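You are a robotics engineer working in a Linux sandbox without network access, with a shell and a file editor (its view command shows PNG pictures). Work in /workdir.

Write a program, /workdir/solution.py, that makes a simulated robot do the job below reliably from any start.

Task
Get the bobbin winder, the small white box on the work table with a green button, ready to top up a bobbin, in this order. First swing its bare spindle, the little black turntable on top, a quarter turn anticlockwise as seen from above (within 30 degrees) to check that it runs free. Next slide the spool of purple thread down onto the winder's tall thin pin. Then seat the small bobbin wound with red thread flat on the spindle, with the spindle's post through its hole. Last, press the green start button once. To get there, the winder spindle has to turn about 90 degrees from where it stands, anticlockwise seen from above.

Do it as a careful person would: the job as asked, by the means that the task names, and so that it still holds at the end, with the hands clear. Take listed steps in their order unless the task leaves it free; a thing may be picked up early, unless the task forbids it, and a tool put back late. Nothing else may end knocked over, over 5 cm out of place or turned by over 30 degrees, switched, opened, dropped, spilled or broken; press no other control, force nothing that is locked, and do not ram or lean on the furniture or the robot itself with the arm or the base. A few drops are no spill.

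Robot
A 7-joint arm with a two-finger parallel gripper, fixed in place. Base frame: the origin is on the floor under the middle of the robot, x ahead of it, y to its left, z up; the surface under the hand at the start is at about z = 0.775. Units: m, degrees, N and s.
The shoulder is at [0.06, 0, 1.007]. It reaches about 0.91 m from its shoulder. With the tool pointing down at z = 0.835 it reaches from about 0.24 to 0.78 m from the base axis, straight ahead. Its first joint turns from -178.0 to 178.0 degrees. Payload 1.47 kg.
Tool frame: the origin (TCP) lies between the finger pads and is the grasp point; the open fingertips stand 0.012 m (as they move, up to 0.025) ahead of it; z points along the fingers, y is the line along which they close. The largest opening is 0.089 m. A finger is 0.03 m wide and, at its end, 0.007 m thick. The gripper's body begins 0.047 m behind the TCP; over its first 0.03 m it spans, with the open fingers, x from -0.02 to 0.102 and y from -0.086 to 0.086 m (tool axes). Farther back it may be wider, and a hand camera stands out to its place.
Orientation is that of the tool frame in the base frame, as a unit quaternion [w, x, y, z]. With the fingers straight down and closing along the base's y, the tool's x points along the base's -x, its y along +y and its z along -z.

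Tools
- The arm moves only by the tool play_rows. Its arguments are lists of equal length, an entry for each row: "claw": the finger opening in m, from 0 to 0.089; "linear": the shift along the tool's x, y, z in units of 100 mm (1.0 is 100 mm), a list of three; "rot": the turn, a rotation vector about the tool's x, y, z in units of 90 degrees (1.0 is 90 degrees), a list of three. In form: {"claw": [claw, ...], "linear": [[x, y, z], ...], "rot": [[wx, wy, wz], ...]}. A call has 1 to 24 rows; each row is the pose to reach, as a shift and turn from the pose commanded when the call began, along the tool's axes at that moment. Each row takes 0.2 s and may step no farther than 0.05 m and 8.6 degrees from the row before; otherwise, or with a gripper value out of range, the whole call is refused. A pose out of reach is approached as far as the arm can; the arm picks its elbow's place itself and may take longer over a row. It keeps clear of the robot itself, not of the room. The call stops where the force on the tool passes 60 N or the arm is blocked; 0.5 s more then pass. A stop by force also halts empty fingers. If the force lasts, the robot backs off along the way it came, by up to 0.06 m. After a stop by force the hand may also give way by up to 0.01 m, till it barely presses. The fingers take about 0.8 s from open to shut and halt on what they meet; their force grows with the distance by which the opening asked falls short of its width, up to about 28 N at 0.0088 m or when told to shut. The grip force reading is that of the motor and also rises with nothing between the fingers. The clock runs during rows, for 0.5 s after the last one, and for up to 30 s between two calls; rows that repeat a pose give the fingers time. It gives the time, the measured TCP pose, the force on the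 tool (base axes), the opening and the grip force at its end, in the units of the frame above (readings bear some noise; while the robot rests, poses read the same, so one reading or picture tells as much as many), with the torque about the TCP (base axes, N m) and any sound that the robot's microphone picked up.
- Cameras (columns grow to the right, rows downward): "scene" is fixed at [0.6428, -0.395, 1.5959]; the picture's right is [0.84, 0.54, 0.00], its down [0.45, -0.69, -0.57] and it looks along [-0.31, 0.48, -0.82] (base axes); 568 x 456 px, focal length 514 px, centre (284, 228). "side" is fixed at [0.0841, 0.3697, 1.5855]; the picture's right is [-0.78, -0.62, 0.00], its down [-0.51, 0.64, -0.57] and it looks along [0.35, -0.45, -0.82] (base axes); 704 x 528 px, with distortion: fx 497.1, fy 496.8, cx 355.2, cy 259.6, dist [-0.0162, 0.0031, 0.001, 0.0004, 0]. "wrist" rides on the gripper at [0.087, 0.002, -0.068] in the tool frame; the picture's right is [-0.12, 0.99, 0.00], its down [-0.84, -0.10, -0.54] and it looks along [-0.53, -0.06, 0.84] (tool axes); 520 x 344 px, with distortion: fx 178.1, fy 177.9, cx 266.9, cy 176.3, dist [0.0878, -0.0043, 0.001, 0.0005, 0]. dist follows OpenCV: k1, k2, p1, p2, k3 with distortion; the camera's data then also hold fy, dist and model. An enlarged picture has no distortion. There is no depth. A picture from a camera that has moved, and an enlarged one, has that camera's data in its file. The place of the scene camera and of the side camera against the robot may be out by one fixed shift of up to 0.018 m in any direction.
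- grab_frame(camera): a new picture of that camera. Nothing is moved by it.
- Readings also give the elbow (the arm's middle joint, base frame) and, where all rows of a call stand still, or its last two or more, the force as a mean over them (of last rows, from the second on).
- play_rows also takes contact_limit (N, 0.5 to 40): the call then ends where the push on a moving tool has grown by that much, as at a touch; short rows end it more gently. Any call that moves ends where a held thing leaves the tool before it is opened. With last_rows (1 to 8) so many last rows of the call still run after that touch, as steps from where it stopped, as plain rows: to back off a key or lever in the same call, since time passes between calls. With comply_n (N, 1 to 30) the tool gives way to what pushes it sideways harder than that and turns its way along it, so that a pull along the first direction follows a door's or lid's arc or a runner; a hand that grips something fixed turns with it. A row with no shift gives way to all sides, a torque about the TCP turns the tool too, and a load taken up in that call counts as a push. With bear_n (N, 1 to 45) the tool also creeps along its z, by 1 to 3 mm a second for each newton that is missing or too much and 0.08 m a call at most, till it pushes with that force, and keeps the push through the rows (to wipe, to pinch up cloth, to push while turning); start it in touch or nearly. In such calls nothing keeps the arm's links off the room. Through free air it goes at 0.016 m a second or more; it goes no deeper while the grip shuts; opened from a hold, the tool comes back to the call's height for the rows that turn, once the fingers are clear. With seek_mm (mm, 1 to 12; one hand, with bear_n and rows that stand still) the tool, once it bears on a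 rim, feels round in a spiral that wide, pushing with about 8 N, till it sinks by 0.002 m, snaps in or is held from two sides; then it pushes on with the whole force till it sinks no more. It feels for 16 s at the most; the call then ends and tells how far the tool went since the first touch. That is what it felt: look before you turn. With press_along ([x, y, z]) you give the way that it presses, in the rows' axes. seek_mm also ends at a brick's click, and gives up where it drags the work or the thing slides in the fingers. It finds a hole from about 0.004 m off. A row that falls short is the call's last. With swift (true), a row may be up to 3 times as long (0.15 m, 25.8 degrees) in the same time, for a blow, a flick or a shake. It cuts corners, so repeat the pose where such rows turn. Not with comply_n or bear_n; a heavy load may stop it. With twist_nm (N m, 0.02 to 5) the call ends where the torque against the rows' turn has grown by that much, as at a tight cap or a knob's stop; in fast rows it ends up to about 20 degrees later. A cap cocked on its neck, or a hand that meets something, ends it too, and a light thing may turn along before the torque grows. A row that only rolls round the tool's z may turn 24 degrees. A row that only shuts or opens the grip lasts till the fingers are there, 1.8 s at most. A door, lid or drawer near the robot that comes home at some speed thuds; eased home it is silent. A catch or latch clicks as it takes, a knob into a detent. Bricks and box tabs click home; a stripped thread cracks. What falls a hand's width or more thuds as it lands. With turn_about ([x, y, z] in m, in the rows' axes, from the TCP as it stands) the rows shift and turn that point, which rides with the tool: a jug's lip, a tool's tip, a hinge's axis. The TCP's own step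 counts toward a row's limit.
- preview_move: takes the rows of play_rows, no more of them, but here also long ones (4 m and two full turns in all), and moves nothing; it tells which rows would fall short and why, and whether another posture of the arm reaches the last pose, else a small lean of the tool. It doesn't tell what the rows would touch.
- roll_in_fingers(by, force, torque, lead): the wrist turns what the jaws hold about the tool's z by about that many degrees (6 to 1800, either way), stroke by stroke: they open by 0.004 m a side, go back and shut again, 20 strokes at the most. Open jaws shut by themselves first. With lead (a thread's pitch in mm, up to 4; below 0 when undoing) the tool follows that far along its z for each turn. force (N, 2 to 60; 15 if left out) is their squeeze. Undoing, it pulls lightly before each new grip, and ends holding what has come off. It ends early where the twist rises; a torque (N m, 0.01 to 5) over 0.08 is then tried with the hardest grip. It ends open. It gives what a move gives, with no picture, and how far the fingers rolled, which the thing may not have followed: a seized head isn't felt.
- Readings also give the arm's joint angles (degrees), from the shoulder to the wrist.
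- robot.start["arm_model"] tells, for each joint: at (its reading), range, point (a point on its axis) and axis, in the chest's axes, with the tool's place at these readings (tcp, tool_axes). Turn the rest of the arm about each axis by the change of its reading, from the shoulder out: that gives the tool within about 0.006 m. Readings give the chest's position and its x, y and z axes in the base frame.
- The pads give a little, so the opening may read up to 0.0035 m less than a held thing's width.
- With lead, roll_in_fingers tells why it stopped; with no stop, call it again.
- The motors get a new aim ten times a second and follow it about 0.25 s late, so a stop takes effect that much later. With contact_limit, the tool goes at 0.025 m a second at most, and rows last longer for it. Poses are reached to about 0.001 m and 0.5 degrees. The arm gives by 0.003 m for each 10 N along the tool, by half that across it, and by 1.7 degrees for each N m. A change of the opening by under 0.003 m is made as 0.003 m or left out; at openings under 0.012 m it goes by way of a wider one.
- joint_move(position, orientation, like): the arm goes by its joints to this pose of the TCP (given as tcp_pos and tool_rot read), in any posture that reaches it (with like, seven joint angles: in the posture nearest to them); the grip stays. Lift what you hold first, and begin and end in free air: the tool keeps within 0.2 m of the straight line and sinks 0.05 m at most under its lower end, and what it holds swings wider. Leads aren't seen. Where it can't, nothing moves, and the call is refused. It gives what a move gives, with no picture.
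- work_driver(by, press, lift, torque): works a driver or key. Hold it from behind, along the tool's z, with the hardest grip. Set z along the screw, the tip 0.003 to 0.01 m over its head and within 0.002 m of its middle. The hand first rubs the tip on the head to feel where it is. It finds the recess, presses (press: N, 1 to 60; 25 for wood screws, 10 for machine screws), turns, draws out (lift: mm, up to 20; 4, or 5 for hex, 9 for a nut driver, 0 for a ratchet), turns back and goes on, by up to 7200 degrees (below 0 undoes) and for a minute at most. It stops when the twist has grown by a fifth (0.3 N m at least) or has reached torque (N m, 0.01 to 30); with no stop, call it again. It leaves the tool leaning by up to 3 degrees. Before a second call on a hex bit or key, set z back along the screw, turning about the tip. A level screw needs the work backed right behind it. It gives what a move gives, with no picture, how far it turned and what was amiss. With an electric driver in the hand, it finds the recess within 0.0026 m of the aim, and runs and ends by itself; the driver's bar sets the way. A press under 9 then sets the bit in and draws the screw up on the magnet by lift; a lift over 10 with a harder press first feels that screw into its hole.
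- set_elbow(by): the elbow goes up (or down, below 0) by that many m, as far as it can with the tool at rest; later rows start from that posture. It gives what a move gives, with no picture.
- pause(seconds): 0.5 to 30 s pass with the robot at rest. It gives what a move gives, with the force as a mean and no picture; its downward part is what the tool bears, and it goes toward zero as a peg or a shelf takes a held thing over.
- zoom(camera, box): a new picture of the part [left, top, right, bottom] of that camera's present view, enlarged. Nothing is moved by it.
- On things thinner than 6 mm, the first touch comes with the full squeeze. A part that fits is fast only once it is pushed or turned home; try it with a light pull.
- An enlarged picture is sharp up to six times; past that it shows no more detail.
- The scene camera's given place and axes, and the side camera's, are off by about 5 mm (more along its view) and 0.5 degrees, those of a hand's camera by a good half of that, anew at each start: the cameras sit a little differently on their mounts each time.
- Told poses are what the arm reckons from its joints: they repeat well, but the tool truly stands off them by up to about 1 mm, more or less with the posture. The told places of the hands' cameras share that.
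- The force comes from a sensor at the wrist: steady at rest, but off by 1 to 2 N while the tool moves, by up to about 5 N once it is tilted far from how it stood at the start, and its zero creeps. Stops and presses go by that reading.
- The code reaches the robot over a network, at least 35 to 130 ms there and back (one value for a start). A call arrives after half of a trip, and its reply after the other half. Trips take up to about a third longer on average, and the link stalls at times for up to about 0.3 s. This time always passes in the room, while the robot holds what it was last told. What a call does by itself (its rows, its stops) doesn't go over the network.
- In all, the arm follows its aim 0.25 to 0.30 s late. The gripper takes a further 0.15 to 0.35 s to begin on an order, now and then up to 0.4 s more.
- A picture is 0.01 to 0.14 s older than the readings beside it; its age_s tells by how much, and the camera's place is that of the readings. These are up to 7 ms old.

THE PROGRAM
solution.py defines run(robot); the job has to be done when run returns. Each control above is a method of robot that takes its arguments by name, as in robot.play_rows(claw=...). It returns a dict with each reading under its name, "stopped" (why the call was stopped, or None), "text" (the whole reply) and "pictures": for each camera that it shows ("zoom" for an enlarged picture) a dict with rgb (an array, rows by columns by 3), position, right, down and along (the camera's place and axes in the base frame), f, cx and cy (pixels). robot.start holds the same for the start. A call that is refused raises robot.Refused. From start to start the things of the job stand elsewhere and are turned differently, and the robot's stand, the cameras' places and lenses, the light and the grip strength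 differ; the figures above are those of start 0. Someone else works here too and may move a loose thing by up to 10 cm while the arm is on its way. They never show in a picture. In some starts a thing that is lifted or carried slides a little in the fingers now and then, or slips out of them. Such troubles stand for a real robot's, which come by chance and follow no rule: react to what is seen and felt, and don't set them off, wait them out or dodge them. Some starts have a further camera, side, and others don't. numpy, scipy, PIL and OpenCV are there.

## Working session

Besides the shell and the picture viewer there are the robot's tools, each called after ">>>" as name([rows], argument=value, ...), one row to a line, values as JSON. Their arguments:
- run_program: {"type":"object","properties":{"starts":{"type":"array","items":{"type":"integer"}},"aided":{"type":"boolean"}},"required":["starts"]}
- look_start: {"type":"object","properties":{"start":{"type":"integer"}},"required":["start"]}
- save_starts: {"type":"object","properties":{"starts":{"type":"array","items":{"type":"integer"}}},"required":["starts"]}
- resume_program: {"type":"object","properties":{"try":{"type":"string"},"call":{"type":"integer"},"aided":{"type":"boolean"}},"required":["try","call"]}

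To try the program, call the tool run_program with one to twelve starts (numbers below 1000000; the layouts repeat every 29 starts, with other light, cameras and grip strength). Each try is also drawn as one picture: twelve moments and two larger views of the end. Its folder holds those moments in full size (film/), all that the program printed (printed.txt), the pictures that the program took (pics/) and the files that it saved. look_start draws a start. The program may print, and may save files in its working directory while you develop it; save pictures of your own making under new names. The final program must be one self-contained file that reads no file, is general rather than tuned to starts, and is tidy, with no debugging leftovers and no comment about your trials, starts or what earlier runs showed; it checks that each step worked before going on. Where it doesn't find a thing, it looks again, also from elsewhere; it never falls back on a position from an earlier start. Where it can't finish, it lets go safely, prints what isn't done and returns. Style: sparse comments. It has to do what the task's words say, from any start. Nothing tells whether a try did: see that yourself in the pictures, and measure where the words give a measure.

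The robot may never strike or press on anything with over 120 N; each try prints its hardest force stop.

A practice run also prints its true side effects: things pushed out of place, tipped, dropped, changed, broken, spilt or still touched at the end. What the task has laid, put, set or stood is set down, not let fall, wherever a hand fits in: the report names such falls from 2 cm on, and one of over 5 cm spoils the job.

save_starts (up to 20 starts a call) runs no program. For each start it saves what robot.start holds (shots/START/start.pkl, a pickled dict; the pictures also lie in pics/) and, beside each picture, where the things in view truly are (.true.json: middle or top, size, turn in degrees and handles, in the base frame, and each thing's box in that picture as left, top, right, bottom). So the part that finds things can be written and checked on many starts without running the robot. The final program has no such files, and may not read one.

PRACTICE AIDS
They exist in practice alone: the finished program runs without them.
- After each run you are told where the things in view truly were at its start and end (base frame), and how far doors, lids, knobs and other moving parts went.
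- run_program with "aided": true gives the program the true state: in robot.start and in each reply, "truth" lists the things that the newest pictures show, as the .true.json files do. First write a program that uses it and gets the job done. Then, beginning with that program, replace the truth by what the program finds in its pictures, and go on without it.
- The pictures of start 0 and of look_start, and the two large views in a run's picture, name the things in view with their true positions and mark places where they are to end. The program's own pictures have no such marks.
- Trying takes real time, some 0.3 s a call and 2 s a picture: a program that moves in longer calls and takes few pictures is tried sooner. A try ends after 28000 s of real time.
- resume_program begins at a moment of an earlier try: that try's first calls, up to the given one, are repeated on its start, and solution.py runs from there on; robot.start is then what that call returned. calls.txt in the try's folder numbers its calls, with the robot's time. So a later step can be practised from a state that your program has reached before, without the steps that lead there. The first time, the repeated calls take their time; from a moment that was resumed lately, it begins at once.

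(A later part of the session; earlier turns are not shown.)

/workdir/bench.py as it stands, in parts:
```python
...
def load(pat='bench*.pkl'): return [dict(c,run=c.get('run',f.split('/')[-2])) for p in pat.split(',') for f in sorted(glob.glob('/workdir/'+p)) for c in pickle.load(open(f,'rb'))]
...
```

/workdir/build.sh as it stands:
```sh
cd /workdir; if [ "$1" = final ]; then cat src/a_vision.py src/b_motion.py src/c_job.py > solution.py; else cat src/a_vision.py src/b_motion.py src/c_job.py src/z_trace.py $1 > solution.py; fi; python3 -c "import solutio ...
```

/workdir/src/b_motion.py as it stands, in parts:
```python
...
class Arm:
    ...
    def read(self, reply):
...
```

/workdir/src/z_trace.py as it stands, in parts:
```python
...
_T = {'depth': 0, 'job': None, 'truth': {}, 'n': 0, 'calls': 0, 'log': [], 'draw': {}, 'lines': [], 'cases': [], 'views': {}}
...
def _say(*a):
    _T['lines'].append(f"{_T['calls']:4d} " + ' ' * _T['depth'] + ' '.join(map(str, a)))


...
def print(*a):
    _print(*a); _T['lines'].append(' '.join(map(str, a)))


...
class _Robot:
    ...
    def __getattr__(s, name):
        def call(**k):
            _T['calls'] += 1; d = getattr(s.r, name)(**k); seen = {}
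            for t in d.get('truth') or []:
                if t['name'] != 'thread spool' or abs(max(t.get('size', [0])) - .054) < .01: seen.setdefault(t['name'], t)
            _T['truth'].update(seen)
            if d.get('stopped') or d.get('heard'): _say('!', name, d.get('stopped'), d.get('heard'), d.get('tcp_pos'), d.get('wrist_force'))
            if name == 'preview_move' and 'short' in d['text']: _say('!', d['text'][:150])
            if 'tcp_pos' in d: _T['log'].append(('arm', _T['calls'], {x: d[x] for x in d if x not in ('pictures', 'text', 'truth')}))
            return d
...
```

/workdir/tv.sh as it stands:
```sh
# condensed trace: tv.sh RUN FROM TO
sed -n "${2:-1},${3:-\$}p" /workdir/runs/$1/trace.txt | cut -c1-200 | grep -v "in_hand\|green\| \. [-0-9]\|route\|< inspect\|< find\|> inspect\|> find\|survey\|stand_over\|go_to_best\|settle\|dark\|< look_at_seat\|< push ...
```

>>> run_program(starts=[3,4,5,6,7,8], aided=true)

```text
start 3: the program ran to its end; ended at 413 s after 266 calls; force stops 0; side effects: none; picture: runs/012_start3/film.png
truly, at the start (base frame, m): winder spindle middle [0.65, -0.042, 0.788], turned to -0.0 degrees (shut 0.0, open 360.0); thread spool middle [0.379, 0.225, 0.768], turned -140.0 degrees; winder spool pin top [0.655, -0.137, 0.786], turned -177.0 degrees; wound bobbin middle [0.608, 0.053, 0.747], turned 101.0 degrees; winder bobbin seat top [0.65, -0.042, 0.788], turned -177.0 degrees; winder start button middle [0.625, -0.089, 0.788], slid to -0.0 (shut 0.0, open 0.003); lid middle [0.345, -0.306, 0.857], turned -147.0 degrees; bead jar middle [0.345, -0.306, 0.814], turned -147.0 degrees; bobbin winder plug middle [0.554, -0.303, 0.806], turned 93.0 degrees; cream hoop middle [0.428,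 -0.464, 0.777], turned -125.0 degrees; bobbin winder cord middle [0.676, -0.263, 0.782]; thread spool middle [0.551, 0.017, 0.768], turned 42.0 degrees; bobbin winder middle [0.652, -0.087, 0.786], turned -177.0 degrees; snap press lever middle [0.608, 0.168, 0.97], turned to -0.0 degrees (shut 0.0, open 50.0)
truly, at the end (base frame, m): winder spindle middle [0.65, -0.042, 0.788], turned to 89.2 degrees (shut 0.0, open 360.0); thread spool middle [0.656, -0.137, 0.813], turned -132.0 degrees; winder spool pin top [0.655, -0.137, 0.786], turned -177.0 degrees; wound bobbin middle [0.65, -0.042, 0.794], turned 86.0 degrees; winder bobbin seat top [0.65, -0.042, 0.788], turned -177.0 degrees; winder start button middle [0.625, -0.089, 0.788], slid to -0.0 (shut 0.0, open 0.003); snap press lever middle [0.608, 0.168, 0.97], turned to -0.0 degrees (shut 0.0, open 50.0); press ram middle [0.629, 0.152, 0.862], slid to -0.0 (shut 0.0, open 0.024); lid middle [0.345, -0.306, 0.857], turned -147.0 degrees; thread spool middle [0.551, 0.017, 0.768], turned 42.0 degrees
truly, parts that move: winder spindle turns from 0 (shut) to 360 (open) degrees: -0 at the start, -0 to 94.4 on the way, 89.2 at the end; winder start button slides from 0 (shut) to 3 (open) mm: -0 at the start, -0 to 3 on the way, -0 at the end; snap press lever turns from 0 (shut) to 50 (open) degrees: -0 at the start, -0 to -0 on the way, -0 at the end; press ram slides from 0 (shut) to 24 (open) mm: -0 at the start, -0 to -0 on the way, -0 at the end; sewing machine foot lever turns from 0 (shut) to 55 (open) degrees: 0.8 at the start, 0.8 to 0.8 on the way, 0.8 at the end; sewing machine presser foot slides from 0 (shut) to 18 (open) mm: 0.3 at the start, 0.3 to 0.3 on the way, 0.3 at the end
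Trying to slide the spool onto the pin: the purple spool is no longer where it was.
The winder is ready and started.
END calls 266 pictures 88

start 4: the program ran to its end; ended at 365 s after 237 calls; force stops 0; side effects: none; picture: runs/012_start4/film.png
truly, at the start (base frame, m): winder spindle middle [0.638, -0.083, 0.789], turned to -0.0 degrees (shut 0.0, open 360.0); thread spool middle [0.327, 0.115, 0.768], turned -159.0 degrees; winder spool pin top [0.632, -0.178, 0.786], turned 177.0 degrees; wound bobbin middle [0.52, -0.072, 0.747], turned 64.0 degrees; winder bobbin seat top [0.638, -0.083, 0.788], turned 177.0 degrees; winder start button middle [0.608, -0.127, 0.789], slid to -0.0 (shut 0.0, open 0.003); snap press lever middle [0.62, 0.13, 0.97], turned to -0.0 degrees (shut 0.0, open 50.0); stud dish middle [0.544, 0.338, 0.747], turned -149.0 degrees; thread spool middle [0.571, 0.231, 0.768], turned -154.0 degrees; press ram middle [0.639, 0.112, 0.863], slid to -0.0 (shut 0.0, open 0.024); thread spool middle [0.627, 0.243, 0.768], turned 168.0 degrees; clear bobbin middle [0.663, 0.35, 0.751], turned 177.0 degrees; thread spool middle [0.681, 0.225, 0.768], turned 1.0 degrees; card blank middle [0.654, 0.452, 0.742], turned -173.0 degrees; wound bobbin middle [0.701, 0.31, 0.751], turned 177.0 degrees; clear bobbin middle [0.703, 0.348, 0.751], turned 177.0 degrees
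truly, at the end (base frame, m): winder spindle middle [0.638, -0.083, 0.789], turned to 73.4 degrees (shut 0.0, open 360.0); thread spool middle [0.632, -0.177, 0.813], turned -155.0 degrees; winder spool pin top [0.632, -0.178, 0.786], turned 177.0 degrees; wound bobbin middle [0.638, -0.083, 0.794], turned 35.0 degrees; winder bobbin seat top [0.638, -0.083, 0.788], turned 177.0 degrees; winder start button middle [0.608, -0.127, 0.789], slid to -0.0 (shut 0.0, open 0.003); snap press lever middle [0.62, 0.13, 0.97], turned to -0.0 degrees (shut 0.0, open 50.0); lid middle [0.366, -0.302, 0.857], turned -133.0 degrees; press ram middle [0.639, 0.112, 0.863], slid to -0.0 (shut 0.0, open 0.024); thread spool middle [0.547, -0.013, 0.768], turned 35.0 degrees
truly, parts that move: winder spindle turns from 0 (shut) to 360 (open) degrees: -0 at the start, -0 to 90.2 on the way, 73.4 at the end; winder start button slides from 0 (shut) to 3 (open) mm: -0 at the start, -0 to 3 on the way, -0 at the end; snap press lever turns from 0 (shut) to 50 (open) degrees: -0 at the start, -0 to -0 on the way, -0 at the end; press ram slides from 0 (shut) to 24 (open) mm: -0 at the start, -0 to -0 on the way, -0 at the end
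The winder is ready and started.
END calls 237 pictures 71

start 5: the program ran to its end; ended at 357 s after 229 calls; force stops 0; side effects: none; picture: runs/012_start5/film.png
truly, at the start (base frame, m): winder spindle middle [0.64, 0.012, 0.797], turned to -0.0 degrees (shut 0.0, open 360.0); thread spool middle [0.478, -0.028, 0.776], turned -25.0 degrees; winder spool pin top [0.646, -0.083, 0.794], turned -177.0 degrees; wound bobbin middle [0.385, 0.406, 0.755], turned 129.0 degrees; winder bobbin seat top [0.64, 0.012, 0.796], turned -177.0 degrees; winder start button middle [0.616, -0.035, 0.797], slid to -0.0 (shut 0.0, open 0.003); lid middle [0.364, -0.292, 0.865], turned 157.0 degrees; bead jar middle [0.364, -0.292, 0.823], turned 157.0 degrees; bobbin winder plug middle [0.545, -0.249, 0.814], turned 93.0 degrees; cream hoop middle [0.476, -0.416, 0.785], turned -69.0 degrees; bobbin winder cord middle [0.667, -0.209, 0.791]; bead dish middle [0.701, -0.358, 0.795], turned 148.0 degrees
truly, at the end (base frame, m): winder spindle middle [0.64, 0.012, 0.797], turned to 91.4 degrees (shut 0.0, open 360.0); thread spool middle [0.646, -0.084, 0.821], turned -59.0 degrees; winder spool pin top [0.646, -0.083, 0.794], turned -177.0 degrees; wound bobbin middle [0.64, 0.012, 0.802], turned 108.0 degrees; winder bobbin seat top [0.64, 0.012, 0.796], turned -177.0 degrees; winder start button middle [0.616, -0.035, 0.797], slid to -0.0 (shut 0.0, open 0.003); snap press lever middle [0.598, 0.222, 0.978], turned to -0.0 degrees (shut 0.0, open 50.0); press ram middle [0.619, 0.206, 0.871], slid to -0.0 (shut 0.0, open 0.024); lid middle [0.364, -0.292, 0.865], turned 157.0 degrees; thread spool middle [0.542, 0.071, 0.776], turned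 42.0 degrees; bobbin winder plug middle [0.545, -0.249, 0.814], turned 93.0 degrees
truly, parts that move: winder spindle turns from 0 (shut) to 360 (open) degrees: -0 at the start, -0 to 91.8 on the way, 91.4 at the end; winder start button slides from 0 (shut) to 3 (open) mm: -0 at the start, -0 to 3 on the way, -0 at the end; snap press lever turns from 0 (shut) to 50 (open) degrees: -0 at the start, -0 to -0 on the way, -0 at the end; press ram slides from 0 (shut) to 24 (open) mm: -0 at the start, -0 to -0 on the way, -0 at the end
The winder is ready and started.
END calls 229 pictures 66

start 6: the program ran to its end; ended at 384 s after 235 calls; force stops 0; side effects: none; picture: runs/012_start6/film.png
truly, at the start (base frame, m): winder spindle middle [0.554, 0.451, 0.796], turned to -0.0 degrees (shut 0.0, open 360.0); thread spool middle [0.424, 0.314, 0.776], turned -85.0 degrees; winder spool pin top [0.617, 0.379, 0.794], turned -139.0 degrees; wound bobbin middle [0.252, 0.482, 0.755], turned 127.0 degrees; winder bobbin seat top [0.554, 0.451, 0.796], turned -139.0 degrees; winder start button middle [0.563, 0.399, 0.797], slid to -0.0 (shut 0.0, open 0.003); snap stud middle [0.149, 0.662, 0.756], turned -109.0 degrees; snap stud middle [0.183, 0.651, 0.756], turned -109.0 degrees; snap press lever middle [0.393, 0.592, 0.978], turned to -0.0 degrees (shut 0.0, open 50.0); stud dish middle [0.171, 0.673, 0.755], turned -109.0 degrees; snap stud middle [0.16, 0.696, 0.756], turned -109.0 degrees; snap stud middle [0.194, 0.685, 0.756], turned -109.0 degrees; thread spool middle [0.287, 0.63, 0.776], turned -110.0 degrees; press ram middle [0.419, 0.592, 0.87], slid to -0.0 (shut 0.0, open 0.024); thread spool middle [0.319,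 0.677, 0.776], turned -148.0 degrees
truly, at the end (base frame, m): winder spindle middle [0.554, 0.451, 0.796], turned to 89.4 degrees (shut 0.0, open 360.0); thread spool middle [0.616, 0.38, 0.821], turned -92.0 degrees; winder spool pin top [0.617, 0.379, 0.794], turned -139.0 degrees; wound bobbin middle [0.554, 0.451, 0.802], turned 116.0 degrees; winder bobbin seat top [0.554, 0.451, 0.796], turned -139.0 degrees; winder start button middle [0.563, 0.399, 0.797], slid to -0.0 (shut 0.0, open 0.003); snap press lever middle [0.393, 0.592, 0.978], turned to -0.0 degrees (shut 0.0, open 50.0); lid middle [0.467, 0.042, 0.865], turned -175.0 degrees
truly, parts that move: winder spindle turns from 0 (shut) to 360 (open) degrees: -0 at the start, -0 to 90.2 on the way, 89.4 at the end; winder start button slides from 0 (shut) to 3 (open) mm: -0 at the start, -0 to 3 on the way, -0 at the end; snap press lever turns from 0 (shut) to 50 (open) degrees: -0 at the start, -0 to -0 on the way, -0 at the end; press ram slides from 0 (shut) to 24 (open) mm: -0 at the start, -0 to -0 on the way, -0 at the end
The winder is ready and started.
END calls 235 pictures 71

start 7: the program ran to its end; ended at 488 s after 301 calls; force stops 0; side effects: none; picture: runs/012_start7/film.png
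truly, at the start (base frame, m): winder spindle middle [0.656, -0.026, 0.785], turned to -0.0 degrees (shut 0.0, open 360.0); thread spool middle [0.294, 0.128, 0.765], turned -144.0 degrees; winder spool pin top [0.664, -0.121, 0.783], turned -175.0 degrees; wound bobbin middle [0.533, -0.039, 0.744], turned 151.0 degrees; winder bobbin seat top [0.656, -0.026, 0.785], turned -175.0 degrees; winder start button middle [0.633, -0.073, 0.785], slid to -0.0 (shut 0.0, open 0.003); lid middle [0.393, -0.301, 0.854], turned 157.0 degrees; bead jar middle [0.393, -0.301, 0.811], turned 157.0 degrees; bobbin winder plug middle [0.567, -0.289, 0.803], turned 95.0 degrees; cream hoop middle [0.444, -0.525, 0.774], turned -121.0 degrees
truly, at the end (base frame, m): winder spindle middle [0.656, -0.026, 0.785], turned to 98.4 degrees (shut 0.0, open 360.0); thread spool middle [0.665, -0.12, 0.81], turned 89.0 degrees; winder spool pin top [0.664, -0.121, 0.783], turned -175.0 degrees; wound bobbin middle [0.657, -0.026, 0.791], turned 137.0 degrees; winder bobbin seat top [0.656, -0.026, 0.785], turned -175.0 degrees; winder start button middle [0.633, -0.073, 0.785], slid to -0.0 (shut 0.0, open 0.003); snap press lever middle [0.609, 0.183, 0.967], turned to -0.0 degrees (shut 0.0, open 50.0); lid middle [0.393, -0.301, 0.854], turned 157.0 degrees; press ram middle [0.63, 0.167, 0.859], slid to -0.0 (shut 0.0, open 0.024); thread spool middle [0.556, 0.031, 0.765], turned 43.0 degrees
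truly, parts that move: winder spindle turns from 0 (shut) to 360 (open) degrees: -0 at the start, -0 to 98.5 on the way, 98.4 at the end; winder start button slides from 0 (shut) to 3 (open) mm: -0 at the start, -0 to 2.7 on the way, -0 at the end; snap press lever turns from 0 (shut) to 50 (open) degrees: -0 at the start, -0 to -0 on the way, -0 at the end; press ram slides from 0 (shut) to 24 (open) mm: -0 at the start, -0 to -0 on the way, -0 at the end
Trying to slide the spool onto the pin: the purple spool slipped out of the fingers.
Trying to slide the spool onto the pin: the purple spool is no longer where it was.
The winder is ready and started.
END calls 301 pictures 97

start 8: the program ran to its end; ended at 380 s after 237 calls; force stops 0; side effects: none; picture: runs/012_start8/film.png
truly, at the start (base frame, m): winder spindle middle [0.645, -0.064, 0.796], turned to -0.0 degrees (shut 0.0, open 360.0); thread spool middle [0.377, -0.095, 0.776], turned -69.0 degrees; winder spool pin top [0.642, -0.159, 0.794], turned 179.0 degrees; wound bobbin middle [0.47, 0.372, 0.755], turned -171.0 degrees; winder bobbin seat top [0.645, -0.064, 0.796], turned 179.0 degrees; winder start button middle [0.616, -0.108, 0.797], slid to -0.0 (shut 0.0, open 0.003); snap press lever middle [0.619, 0.149, 0.978], turned to -0.0 degrees (shut 0.0, open 50.0); press ram middle [0.639, 0.131, 0.871], slid to -0.0 (shut 0.0, open 0.024); thread spool middle [0.551, 0.003, 0.776], turned 37.0 degrees; lid middle [0.324, -0.312, 0.865], turned -141.0 degrees; thread spool middle [0.567, 0.248, 0.776], turned -152.0 degrees; bobbin winder middle [0.643, -0.109, 0.794], turned 179.0 degrees; bead jar middle [0.324, -0.312, 0.823], turned -141.0 degrees
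truly, at the end (base frame, m): winder spindle middle [0.644, -0.064, 0.796], turned to 87.4 degrees (shut 0.0, open 360.0); thread spool middle [0.642, -0.159, 0.821], turned -38.0 degrees; winder spool pin top [0.642, -0.159, 0.794], turned 179.0 degrees; wound bobbin middle [0.644, -0.064, 0.802], turned 171.0 degrees; winder bobbin seat top [0.644, -0.064, 0.796], turned 179.0 degrees; winder start button middle [0.616, -0.108, 0.797], slid to -0.0 (shut 0.0, open 0.003); snap press lever middle [0.619, 0.149, 0.978], turned to -0.0 degrees (shut 0.0, open 50.0); press ram middle [0.639, 0.131, 0.871], slid to -0.0 (shut 0.0, open 0.024); lid middle [0.324, -0.312, 0.865], turned -141.0 degrees; thread spool middle [0.551, 0.003, 0.776], turned 37.0 degrees
truly, parts that move: winder spindle turns from 0 (shut) to 360 (open) degrees: -0 at the start, -0 to 89.7 on the way, 87.4 at the end; winder start button slides from 0 (shut) to 3 (open) mm: -0 at the start, -0 to 3 on the way, -0 at the end; snap press lever turns from 0 (shut) to 50 (open) degrees: -0 at the start, -0 to -0 on the way, -0 at the end; press ram slides from 0 (shut) to 24 (open) mm: -0 at the start, -0 to -0 on the way, -0 at the end; sewing machine foot lever turns from 0 (shut) to 55 (open) degrees: 0.8 at the start, 0.8 to 0.8 on the way, 0.8 at the end
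The winder is ready and started.
END calls 237 pictures 72
```

```bash
cd /workdir && for r in 4 7; do n=$(grep -n "> slide_on" runs/012_start$r/trace.txt | tail -1 | cut -d: -f1); sed -n "$n,\$p" runs/012_start$r/trace.txt | grep -v "green\|stand_over" | cut -c1-190 | sed 's/ \+/ /g' | sed '/press_start/,$d'; echo; done
```

```text
 179 > slide_on 
 181 - go_to_best list84 = Opt(0.04 Pose([638. -82.2 884.9] h-128 l0.0) w40) clear 4.25 j[-14 26 8 96 -4 58 123] t284.6 
 182 - locate #67 dark [ 608.3 -125.8 791.9] 0.05248 [[ 0. 0. 1000.]] = Fix(dark [638.3 -81.9 787.8] tilt 0.0 m0.90 #67 err[ 0.3 1.1 -0.2]) 
 182 - see_winder #67 [ 623.3 -103.8 791.9] 0.05 = True [637.9, -82.35, 788.88] 1.0016 -3.29 pin -0.0004-0.0952j 
 183 - locate #68 red [639. -81.4 863.9] 0.008 = Fix(red [639.2 -81.1 863.4] tilt 0.2 m0.84 #68 err[0.2 0.9 0.4]) 
 183 - in_hand Fix(red [639.2 -81.1 863.4] tilt 0.2 m0.84 #68 err[0.2 0.9 0.4]) = Held([-1.17, -0.0, 21.52] 0.1) y -0.01 
 183 - look_at_held = True Held([-1.17, -0.0, 21.52] 0.1) 
 185 - go_to_best list21 = Opt(0.16 Pose([637. -83. 847.3] h-143 l0.1) w34) clear 2.00 j[-14 29 6 98 -4 53 137] t287.8 
 185 > line_up [637.9 -82.4 802.9] 0.0001925
 193 - settle [637.9 -82.4 802.9] [-1.2 0. 27.4] 0.0001925 = None [-0.07, -0.1, 0.5] 
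 194 - locate #69 red [638. -82.3 808.3] 0.008 = Fix(red [637.9 -82.7 808.7] tilt 0.2 m0.83 #69 err[0.9 0.3 0.7]) 
 194 - in_hand Fix(red [637.9 -82.7 808.7] tilt 0.2 m0.83 #69 err[0.9 0.3 0.7]) = Held([-0.87, -0.0, 21.05] -0.1) y -0.34 
 194 - look_at_held = False Held([-1.02, -0.0, 21.28] -0.0) 
 194 > push_down 0.8131 10
 195 . 0.0 [637.1 -83.1 829.9] [-0.7 0.1 -0.5] 0.0205 
 196 . -2.2 [636.9 -83.3 828. ] [-0.4 -0.2 -0.3] 0.0205 
 197 . -2.2 [637.2 -83.3 826.7] [-0.2 -0.1 1.1] 0.0205 
 198 . -2.2 [637.7 -83.1 825.9] [-1.1 0.5 3.8] 0.0205 
 199 . -2.2 [637.8 -83.2 825.3] [-0.2 0.3 5.3] 0.0205 
 200 . -2.2 [637.7 -83. 824.2] [-1.2 0.7 7.6] 0.0205 
 201 . -2.2 [637.6 -83.1 822.7] [-1.5 0.4 8.3] 0.0205 
 202 . -2.2 [637.6 -83. 820.4] [-1.3 0.3 8.1] 0.0205 
 203 . -2.2 [637.8 -83.1 818. ] [-2.4 1.3 8.3] 0.0205 
 204 . -2.2 [637.7 -83. 816. ] [-1.7 0.8 8.2] 0.0205 
 205 . -2.2 [637.8 -83.1 815.8] [-5.6 1.8 12.8] 0.0205 
 206 . 4.0 [637.7 -83. 815.7] [-0.2 0.4 5.7] 0.0205 
 207 . 1.8 [637.7 -83. 815.8] [2. 0.1 2.3] 0.0205 
 208 . 1.2 [637.7 -83.1 815.8] [1.8 1.2 1.8] 0.0205 
 208 < push_down = False 
 209 . 0.0 [637.2 -83.6 814.8] [0.7 0.3 0.3] 0.0343 
 210 > look_at_seat red
 211 - locate #70 red [637.9 -82.4 794.8] 0.015 = Fix(red [638.1 -82.7 794.7] tilt 0.2 m0.82 #70 err[0.1 0.3 0.7]) 
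 211 < look_at_seat = Fix(red [638.1 -82.7 794.7] tilt 0.2 m0.82 #70 err[0.1 0.3 0.7]) 

 243 > slide_on 
 245 - go_to_best list84 = Opt(0.07 Pose([656.6 -25.9 881.3] h-122 l0.0) w40) clear 4.57 j[-27 32 31 92 -18 61 131] t408.2 
 246 - locate #93 dark [632.9 -73.2 788.3] 0.05248 [[ 0. 0. 1000.]] = Fix(dark [656.3 -26. 785.3] tilt 0.0 m0.91 #93 err[ 0.3 -0. 0.3]) 
 246 - see_winder #93 [645. -49.4 788.3] 0.05 = True [656.28, -26.04, 785.34] 1.0040 4.59 pin -0.0002-0.0952j 
 247 - locate #94 red [656.8 -26.5 859.8] 0.008 = Fix(red [657. -26.8 859.9] tilt 0.9 m0.84 #94 err[ 0. -0.8 0.9]) 
 247 - in_hand Fix(red [657. -26.8 859.9] tilt 0.9 m0.84 #94 err[ 0. -0.8 0.9]) = Held([0.06, -0.0, 21.81] 0.7) y -0.31 
 247 - look_at_held = False Held([0.02, 0.0, 21.87] 0.7) 
 249 - go_to_best list21 = Opt(0.00 Pose([656.4 -25.8 844.1] h-123 l0.7) w34) clear 1.47 j[-27 36 30 93 -21 57 134] t411.2 
 249 > line_up [656.3 -26. 799.3] 0.0001925
 251 - settle [656.3 -26. 799.3] [-0. 0. 27.8] 0.0001925 = None [-0.16, -0.01, 0.42] 
 252 - locate #95 red [656.4 -26.1 804.8] 0.008 = Fix(red [656.5 -26.6 804.6] tilt 0.8 m0.83 #95 err[-0.5 -0.6 0.6]) 
 252 - in_hand Fix(red [656.5 -26.6 804.6] tilt 0.8 m0.83 #95 err[-0.5 -0.6 0.6]) = Held([0.38, -0.0, 22.06] 0.4) y -0.41 
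 252 - look_at_held = False Held([0.2, 0.0, 21.97] 0.5) 
 252 > push_down 0.8102 10
 253 . 0.0 [656.3 -26.2 826.6] [-0.5 -0. 0.2] 0.0201 
 254 . -2.2 [656.2 -26.4 824.6] [-0.2 -0.1 0.3] 0.0201 
 255 . -2.2 [656.3 -26.3 824.4] [-1.8 -0.1 3.3] 0.0201 
 256 . -2.2 [656.4 -26.3 823.7] [-3.1 -0.2 5.9] 0.0201 
 257 . -2.2 [656.4 -26.4 823.2] [-4.8 -0.2 8.3] 0.0201 
 258 . -2.2 [656.6 -26.1 822.3] [-6.2 -0.2 10.9] 0.0201 
 259 . -2.2 [656.6 -26.2 821.6] [-7.4 -0.3 13.1] 0.0201 
 260 . -2.2 [656.6 -26.1 817.5] [-6.9 -0.2 12.1] 0.0201 
 261 . -2.2 [656.7 -26.3 815.6] [-6.2 -0. 11.2] 0.0201 
 262 . -2.2 [656.6 -26.4 813.5] [-6. 0. 10.9] 0.0201 
 263 . -2.2 [656.6 -26.4 813.4] [-7.5 -0.1 13.7] 0.0201 
 264 . 4.1 [656.6 -26.4 813.4] [-3.9 0.1 7.4] 0.0201 
 265 . 2.2 [656.6 -26.4 813.4] [-1.9 0.1 3.9] 0.0201 
 266 . 1.2 [656.6 -26.4 813.4] [-0.8 0.1 2.4] 0.0201 
 266 < push_down = False 
 267 . 0.0 [656.5 -26.3 812.5] [-0.4 0.1 0.6] 0.0346 
 268 > look_at_seat red
 269 - locate #96 red [656.3 -26. 791.2] 0.015 = Fix(red [656.9 -26.2 791.5] tilt 0.5 m0.82 #96 err[-0.1 -0.2 0.5]) 
 269 < look_at_seat = Fix(red [656.9 -26.2 791.5] tilt 0.5 m0.82 #96 err[-0.1 -0.2 0.5]) 
```

```bash
cd /workdir && python3 - <<'E'
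import pickle
L=pickle.load(open('runs/012_start4/log.pkl','rb'))
for t in L[-1][1]['truth'][:6]: print(t)
E
bash tv.sh 012_start7 | sed -n '8,45p'
```

```text
{'name': 'winder spindle', 'centre': [0.638, -0.083, 0.789], 'moves': 'turns', 'axis': [0.0, 0.0, 1.0], 'pivot': [0.638, -0.083, 0.786], 'now': -0.0, 'shut_open': [0.0, 360.0]}
{'name': 'thread spool', 'centre': [0.327, 0.115, 0.768], 'size': [0.031, 0.03, 0.054], 'yaw': -159.0, 'tilt': 0, 'foot_top_z': [0.741, 0.795]}
{'name': 'winder spool pin', 'top': [0.632, -0.178, 0.786], 'size': [0.036, 0.036], 'yaw': 177.0}
{'name': 'wound bobbin', 'centre': [0.52, -0.072, 0.747], 'size': [0.02, 0.02, 0.012], 'yaw': 64.0, 'tilt': 0, 'foot_top_z': [0.741, 0.753]}
{'name': 'winder bobbin seat', 'top': [0.638, -0.083, 0.788], 'size': [0.026, 0.026], 'yaw': 177.0}
{'name': 'winder start button', 'centre': [0.608, -0.127, 0.789], 'handles': [[0.608, -0.127, 0.791]], 'moves': 'slides', 'axis': [0.0, 0.0, -1.0], 'now': -0.0, 'shut_open': [0.0, 0.003]}
 52 - see_winder #21 [643.1 -53.6 789.5] 0.05 = True [656.28, -25.9, 785.34] 0.9968 4.66 pin -0.0000-0.0950j 
 58 - locate_pin [#22, #23] [ 664. -120.3 783. ] = [ 663.8 -120.5 783. ] 
 62 - see_winder #24 [644.7 -49.3 788.3] 0.05 = True [656.02, -25.86, 785.34] 1.0048 4.59 pin -0.0002-0.0952j 
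 72 > put_on purple 0
 74 - locate #27 purple [295.7 133.3 765. ] 0.02 = ([295.5 131.3 772.5] tilt 0.1 m0.73 #27 err[1.5 3.3 7.5]) 
 98 - locate #38 purple [295.5 131.3 772.5] 0.04 = ([294.8 127.7 764.2] tilt 0.2 m0.67 #38 err[ 0.8 -0.3 -0.8]) 
 99 - locate #39 purple [294.8 127.7 764.2] 0.008 = ([294.6 127.9 764.7] tilt 0.3 m0.68 #39 err[ 0.6 -0.1 -0.3]) 
 99 > pick_up ([294.6 127.9 764.7] tilt 0.3 m0.68 #39 err[ 0.6 -0.1 -0.3]) 104.9
 104 - locate #40 purple [294.6 127.9 764.7] 0.008 = ([294.4 128. 764.9] tilt 0.3 m0.78 #40 err[ 0.4 0. -0.1]) 
 106 - locate #41 purple [294.4 128. 764.9] 0.008 = ([294.3 128.4 765.4] tilt 0.2 m0.75 #41 err[0.3 0.4 0.4]) 
 108 > slide_on 
 110 ! play_rows stopped in row 11: the held thing left the tool; the commanded pose is now the measured one None [0.3901, 0.0715, 0.8339] [-0.4, -0.2, -0.1]
Trying to slide the spool onto the pin: the purple spool slipped out of the fingers.
 110 > recover 
 111 > put_on purple 1
 113 - locate #43 purple [359.8 99.8 765. ] 0.02 = ([359.2 100.2 771.9] tilt 0.1 m0.63 #43 err[1.2 4.2 6.9]) 
 135 - locate #54 purple [359.2 100.2 771.9] 0.04 = ([358.5 95.9 763.9] tilt 0.1 m0.67 #54 err[ 0.5 -0.1 -1.1]) 
 136 - locate #55 purple [358.5 95.9 763.9] 0.008 = ([358.3 96.3 764.7] tilt 0.2 m0.70 #55 err[ 0.3 0.3 -0.3]) 
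 136 > pick_up ([358.3 96.3 764.7] tilt 0.2 m0.70 #55 err[ 0.3 0.3 -0.3]) 104.9
 140 - locate #56 purple [358.3 96.3 764.7] 0.008 = None 
Trying to slide the spool onto the pin: the purple spool is no longer where it was.
 140 > recover 
 141 > put_on purple 2
 143 - locate #58 purple [414.1 60.5 765. ] 0.02 = ([412.7 62.7 771. ] tilt 0.0 m0.73 #58 err[0.7 4.7 6. ]) 
 167 - locate #69 purple [412.7 62.7 771. ] 0.04 = ([412.1 58.5 764.2] tilt 0.1 m0.65 #69 err[ 0.1 0.5 -0.8]) 
 168 - locate #70 purple [412.1 58.5 764.2] 0.008 = ([411.9 58.3 764.9] tilt 0.2 m0.66 #70 err[-0.1 0.3 -0.1]) 
 168 > pick_up ([411.9 58.3 764.9] tilt 0.2 m0.66 #70 err[-0.1 0.3 -0.1]) 204.9
 172 - locate #71 purple [411.9 58.3 764.9] 0.008 = ([411.8 58. 765.3] tilt 0.2 m0.67 #71 err[-0.2 -0. 0.3]) 
 175 - locate #72 purple [411.8 58. 765.3] 0.008 = ([411.7 58.1 765.2] tilt 0.2 m0.68 #72 err[-0.3 0.1 0.2]) 
 177 > slide_on 
 182 - see_winder #73 [644.3 -49.5 788.3] 0.05 = True [656.6, -25.95, 785.34] 0.9969 4.67 pin -0.0002-0.0952j 
 183 - locate #74 purple [ 663.4 -122.1 901.3] 0.008 = ([ 663.5 -121.6 900.7] tilt 0.2 m0.68 #74 err[ 0.5 0.4 -0.3]) 
 183 - look_at_held = False Held([-0.05, 0.0, 13.39] 0.1) 
 185 > line_up [ 664.1 -120.5 831.5] 0.000525
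 188 - locate #75 purple [ 664.7 -120.4 858.7] 0.008 = ([ 664.5 -120.1 859. ] tilt 0.1 m0.65 #75 err[-0.5 -0.1 -0. ]) 
 188 - look_at_held = False Held([0.16, 0.0, 13.25] 0.1) 
 188 > push_down 0.8203 10
 207 > look_at_seat purple
```

```bash
cd /workdir && cat > sub.py <<'E'
def sub(f,*pairs):
    s=open(f).read()
    for a,b in pairs:
        assert a in s,a
        s=s.replace(a,b)
    open(f,'w').write(s)
E
python3 - <<'E'
from sub import sub
sub('src/z_trace.py',("            _T['truth'].update(seen)\n","""            _T['truth'].update(seen)
            now = (_T['truth'].get('winder spindle', {}).get('now', 0), _T['truth'].get('winder bobbin seat', {}).get('yaw'))
            if now != _T.get('now') and now[1] is not None: _T['now'] = now; _say('~ spindle', *now, 'bobbin', _T['truth'].get('wound bobbin', {}).get('yaw'), d.get('moment'))
"""))
E
bash build.sh
```

```text
1356 solution.py
```

>>> run_program(starts=[4,9,12,13,14], aided=true)

```text
start 4: the program ran to its end; ended at 372 s after 244 calls; force stops 0; side effects: none; picture: runs/013_start4/film.png
truly, at the start (base frame, m): winder spindle middle [0.638, -0.083, 0.789], turned to -0.0 degrees (shut 0.0, open 360.0); thread spool middle [0.327, 0.115, 0.768], turned -159.0 degrees; winder spool pin top [0.632, -0.178, 0.786], turned 177.0 degrees; wound bobbin middle [0.52, -0.072, 0.747], turned 64.0 degrees; winder bobbin seat top [0.638, -0.083, 0.788], turned 177.0 degrees; winder start button middle [0.608, -0.127, 0.789], slid to -0.0 (shut 0.0, open 0.003); snap press lever middle [0.62, 0.13, 0.97], turned to -0.0 degrees (shut 0.0, open 50.0); stud dish middle [0.544, 0.338, 0.747], turned -149.0 degrees; thread spool middle [0.571, 0.231, 0.768], turned -154.0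 degrees; press ram middle [0.639, 0.112, 0.863], slid to -0.0 (shut 0.0, open 0.024); thread spool middle [0.627, 0.243, 0.768], turned 168.0 degrees; clear bobbin middle [0.663, 0.35, 0.751], turned 177.0 degrees; thread spool middle [0.681, 0.225, 0.768], turned 1.0 degrees; card blank middle [0.654, 0.452, 0.742], turned -173.0 degrees; wound bobbin middle [0.701, 0.31, 0.751], turned 177.0 degrees; clear bobbin middle [0.703, 0.348, 0.751], turned 177.0 degrees
truly, at the end (base frame, m): winder spindle middle [0.638, -0.083, 0.789], turned to 89.9 degrees (shut 0.0, open 360.0); thread spool middle [0.633, -0.177, 0.813], turned -155.0 degrees; winder spool pin top [0.633, -0.178, 0.786], turned 176.0 degrees; wound bobbin middle [0.639, -0.083, 0.794], turned 19.0 degrees; winder bobbin seat top [0.638, -0.083, 0.788], turned 176.0 degrees; winder start button middle [0.609, -0.127, 0.789], slid to -0.0 (shut 0.0, open 0.003); snap press lever middle [0.62, 0.13, 0.97], turned to -0.0 degrees (shut 0.0, open 50.0); lid middle [0.366, -0.302, 0.857], turned -133.0 degrees; press ram middle [0.639, 0.112, 0.863], slid to -0.0 (shut 0.0, open 0.024); thread spool middle [0.547, -0.013, 0.768], turned 35.0 degrees
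truly, parts that move: winder spindle turns from 0 (shut) to 360 (open) degrees: -0 at the start, -0 to 90.9 on the way, 89.9 at the end; winder start button slides from 0 (shut) to 3 (open) mm: -0 at the start, -0 to 3 on the way, -0 at the end; snap press lever turns from 0 (shut) to 50 (open) degrees: -0 at the start, -0 to -0 on the way, -0 at the end; press ram slides from 0 (shut) to 24 (open) mm: -0 at the start, -0 to -0 on the way, -0 at the end
The winder is ready and started.
END calls 244 pictures 71

start 9: the program ran to its end; ended at 365 s after 226 calls; force stops 0; side effects: none; picture: runs/013_start9/film.png
truly, at the start (base frame, m): winder spindle middle [0.449, 0.504, 0.795], turned to -0.0 degrees (shut 0.0, open 360.0); thread spool middle [0.174, 0.53, 0.775], turned -90.0 degrees; winder spool pin top [0.521, 0.442, 0.793], turned -131.0 degrees; wound bobbin middle [0.342, 0.358, 0.754], turned -14.0 degrees; winder bobbin seat top [0.449, 0.504, 0.795], turned -131.0 degrees; winder start button middle [0.466, 0.454, 0.796], slid to -0.0 (shut 0.0, open 0.003); lid middle [0.431, 0.16, 0.864], turned -83.0 degrees; bead jar middle [0.431, 0.16, 0.822], turned -83.0 degrees; bobbin winder plug middle [0.569, 0.254, 0.813], turned 139.0 degrees; cream hoop middle [0.579, 0.075, 0.784], turned -7.0 degrees
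truly, at the end (base frame, m): winder spindle middle [0.45, 0.504, 0.795], turned to 92.4 degrees (shut 0.0, open 360.0); thread spool middle [0.52, 0.442, 0.82], turned -109.0 degrees; winder spool pin top [0.521, 0.442, 0.793], turned -131.0 degrees; wound bobbin middle [0.45, 0.504, 0.801], turned -28.0 degrees; winder bobbin seat top [0.45, 0.504, 0.795], turned -131.0 degrees; winder start button middle [0.466, 0.454, 0.796], slid to -0.0 (shut 0.0, open 0.003); snap press lever middle [0.269, 0.62, 0.977], turned to -0.0 degrees (shut 0.0, open 50.0); lid middle [0.431, 0.16, 0.864], turned -83.0 degrees; bead jar middle [0.431, 0.16, 0.822], turned -83.0 degrees; press ram middle [0.296, 0.624, 0.869], slid to -0.0 (shut 0.0, open 0.024)
truly, parts that move: winder spindle turns from 0 (shut) to 360 (open) degrees: -0 at the start, -0 to 92.4 on the way, 92.4 at the end; winder start button slides from 0 (shut) to 3 (open) mm: -0 at the start, -0 to 3 on the way, -0 at the end; snap press lever turns from 0 (shut) to 50 (open) degrees: -0 at the start, -0 to -0 on the way, -0 at the end; press ram slides from 0 (shut) to 24 (open) mm: -0 at the start, -0 to -0 on the way, -0 at the end
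The winder is ready and started.
END calls 226 pictures 67

start 12: the program ran to its end; ended at 383 s after 240 calls; force stops 0; side effects: none; picture: runs/013_start12/film.png
truly, at the start (base frame, m): winder spindle middle [0.498, 0.493, 0.785], turned to -0.0 degrees (shut 0.0, open 360.0); thread spool middle [0.062, 0.409, 0.765], turned -147.0 degrees; winder spool pin top [0.571, 0.433, 0.783], turned -129.0 degrees; wound bobbin middle [0.427, 0.419, 0.744], turned -13.0 degrees; winder bobbin seat top [0.498, 0.493, 0.785], turned -129.0 degrees; winder start button middle [0.515, 0.444, 0.786], slid to -0.0 (shut 0.0, open 0.003); lid middle [0.51, 0.095, 0.854], turned -117.0 degrees; bobbin winder plug middle [0.625, 0.246, 0.803], turned 141.0 degrees; bead jar middle [0.51, 0.095, 0.812], turned -117.0 degrees; bobbin winder cord middle [0.678, 0.364, 0.78]; bobbin winder middle [0.533, 0.465, 0.783], turned -129.0 degrees; thread spool middle [0.387, 0.461, 0.765], turned 89.0 degrees; cream hoop middle [0.696, 0.019, 0.774], turned -37.0 degrees; snap press lever middle [0.315, 0.604, 0.967], turned to -0.0 degrees (shut 0.0, open 50.0); bead dish middle [0.819, 0.31, 0.783], turned -166.0 degrees; press ram middle [0.341, 0.609, 0.86], slid to -0.0 (shut 0.0, open 0.024)
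truly, at the end (base frame, m): winder spindle middle [0.498, 0.493, 0.785], turned to 90.1 degrees (shut 0.0, open 360.0); thread spool middle [0.572, 0.433, 0.81], turned -152.0 degrees; winder spool pin top [0.571, 0.433, 0.783], turned -129.0 degrees; wound bobbin middle [0.498, 0.493, 0.792], turned -44.0 degrees; winder bobbin seat top [0.498, 0.493, 0.785], turned -129.0 degrees; winder start button middle [0.516, 0.444, 0.786], slid to -0.0 (shut 0.0, open 0.003); snap press lever middle [0.315, 0.604, 0.967], turned to -0.0 degrees (shut 0.0, open 50.0); lid middle [0.51, 0.095, 0.854], turned -117.0 degrees
truly, parts that move: winder spindle turns from 0 (shut) to 360 (open) degrees: -0 at the start, -0 to 90.1 on the way, 90.1 at the end; winder start button slides from 0 (shut) to 3 (open) mm: -0 at the start, -0 to 3 on the way, -0 at the end; snap press lever turns from 0 (shut) to 50 (open) degrees: -0 at the start, -0 to -0 on the way, -0 at the end; press ram slides from 0 (shut) to 24 (open) mm: -0 at the start, -0 to -0 on the way, -0 at the end; sewing machine foot lever turns from 0 (shut) to 55 (open) degrees: 0.8 at the start, 0.8 to 0.8 on the way, 0.8 at the end; accessory tray slides from 0 (shut) to 120 (open) mm: 0 at the start, 0 to 0 on the way, 0 at the end
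The winder is ready and started.
END calls 240 pictures 68

start 13: the program ran to its end; ended at 377 s after 248 calls; force stops 0; side effects: none; picture: runs/013_start13/film.png
truly, at the start (base frame, m): winder spindle middle [0.554, 0.454, 0.798], turned to -0.0 degrees (shut 0.0, open 360.0); thread spool middle [0.422, 0.214, 0.778], turned -102.0 degrees; winder spool pin top [0.624, 0.39, 0.796], turned -133.0 degrees; wound bobbin middle [0.229, 0.454, 0.757], turned 37.0 degrees; winder bobbin seat top [0.554, 0.454, 0.798], turned -133.0 degrees; winder start button middle [0.569, 0.404, 0.799], slid to -0.0 (shut 0.0, open 0.003); snap press lever middle [0.378, 0.577, 0.98], turned to -0.0 degrees (shut 0.0, open 50.0); press ram middle [0.405, 0.58, 0.872], slid to -0.0 (shut 0.0, open 0.024); thread spool middle [0.442, 0.429, 0.778], turned 86.0 degrees; thread spool middle [0.27, 0.604, 0.778], turned -104.0 degrees; thread spool middle [0.296, 0.654, 0.778], turned -142.0 degrees
truly, at the end (base frame, m): winder spindle middle [0.554, 0.455, 0.798], turned to 86.5 degrees (shut 0.0, open 360.0); thread spool middle [0.622, 0.39, 0.823], turned -52.0 degrees; winder spool pin top [0.623, 0.39, 0.796], turned -133.0 degrees; wound bobbin middle [0.554, 0.455, 0.804], turned 23.0 degrees; winder bobbin seat top [0.554, 0.455, 0.798], turned -133.0 degrees; winder start button middle [0.568, 0.404, 0.799], slid to -0.0 (shut 0.0, open 0.003); snap press lever middle [0.378, 0.577, 0.98], turned to -0.0 degrees (shut 0.0, open 50.0); lid middle [0.519, 0.034, 0.867], turned -136.0 degrees
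truly, parts that move: winder spindle turns from 0 (shut) to 360 (open) degrees: -0 at the start, -0 to 90 on the way, 86.5 at the end; winder start button slides from 0 (shut) to 3 (open) mm: -0 at the start, -0 to 1.8 on the way, -0 at the end; snap press lever turns from 0 (shut) to 50 (open) degrees: -0 at the start, -0 to -0 on the way, -0 at the end; press ram slides from 0 (shut) to 24 (open) mm: -0 at the start, -0 to -0 on the way, -0 at the end; sewing machine foot lever turns from 0 (shut) to 55 (open) degrees: 0.8 at the start, 0.8 to 0.8 on the way, 0.8 at the end
The winder is ready and started.
END calls 248 pictures 70

start 14: the program ran to its end; ended at 481 s after 293 calls; force stops 0; side effects: none; picture: runs/013_start14/film.png
truly, at the start (base frame, m): winder spindle middle [0.509, 0.504, 0.783], turned to -0.0 degrees (shut 0.0, open 360.0); thread spool middle [0.325, 0.213, 0.763], turned -141.0 degrees; winder spool pin top [0.581, 0.442, 0.781], turned -131.0 degrees; wound bobbin middle [0.042, 0.446, 0.742], turned -47.0 degrees; winder bobbin seat top [0.509, 0.504, 0.783], turned -131.0 degrees; winder start button middle [0.526, 0.455, 0.783], slid to -0.0 (shut 0.0, open 0.003); lid middle [0.514, 0.118, 0.852], turned -150.0 degrees; bead jar middle [0.514, 0.118, 0.809], turned -150.0 degrees; bobbin winder plug middle [0.631, 0.255, 0.801], turned 139.0 degrees; cream hoop middle [0.662, 0.05, 0.772], turned -20.0 degrees
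truly, at the end (base frame, m): winder spindle middle [0.509, 0.505, 0.783], turned to 89.3 degrees (shut 0.0, open 360.0); thread spool middle [0.581, 0.443, 0.808], turned -152.0 degrees; winder spool pin top [0.581, 0.442, 0.781], turned -131.0 degrees; wound bobbin middle [0.51, 0.505, 0.789], turned -73.0 degrees; winder bobbin seat top [0.509, 0.505, 0.783], turned -131.0 degrees; winder start button middle [0.526, 0.455, 0.783], slid to -0.0 (shut 0.0, open 0.003); snap press lever middle [0.329, 0.62, 0.965], turned to -0.0 degrees (shut 0.0, open 50.0); lid middle [0.514, 0.118, 0.852], turned -150.0 degrees
truly, parts that move: winder spindle turns from 0 (shut) to 360 (open) degrees: -0 at the start, -0 to 90.3 on the way, 89.3 at the end; winder start button slides from 0 (shut) to 3 (open) mm: -0 at the start, -0 to 3 on the way, -0 at the end; snap press lever turns from 0 (shut) to 50 (open) degrees: -0 at the start, -0 to -0 on the way, -0 at the end; press ram slides from 0 (shut) to 24 (open) mm: -0 at the start, -0 to -0 on the way, -0 at the end
Trying to seat the bobbin: the red bobbin slipped out of the fingers.
The winder is ready and started.
END calls 293 pictures 86
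```

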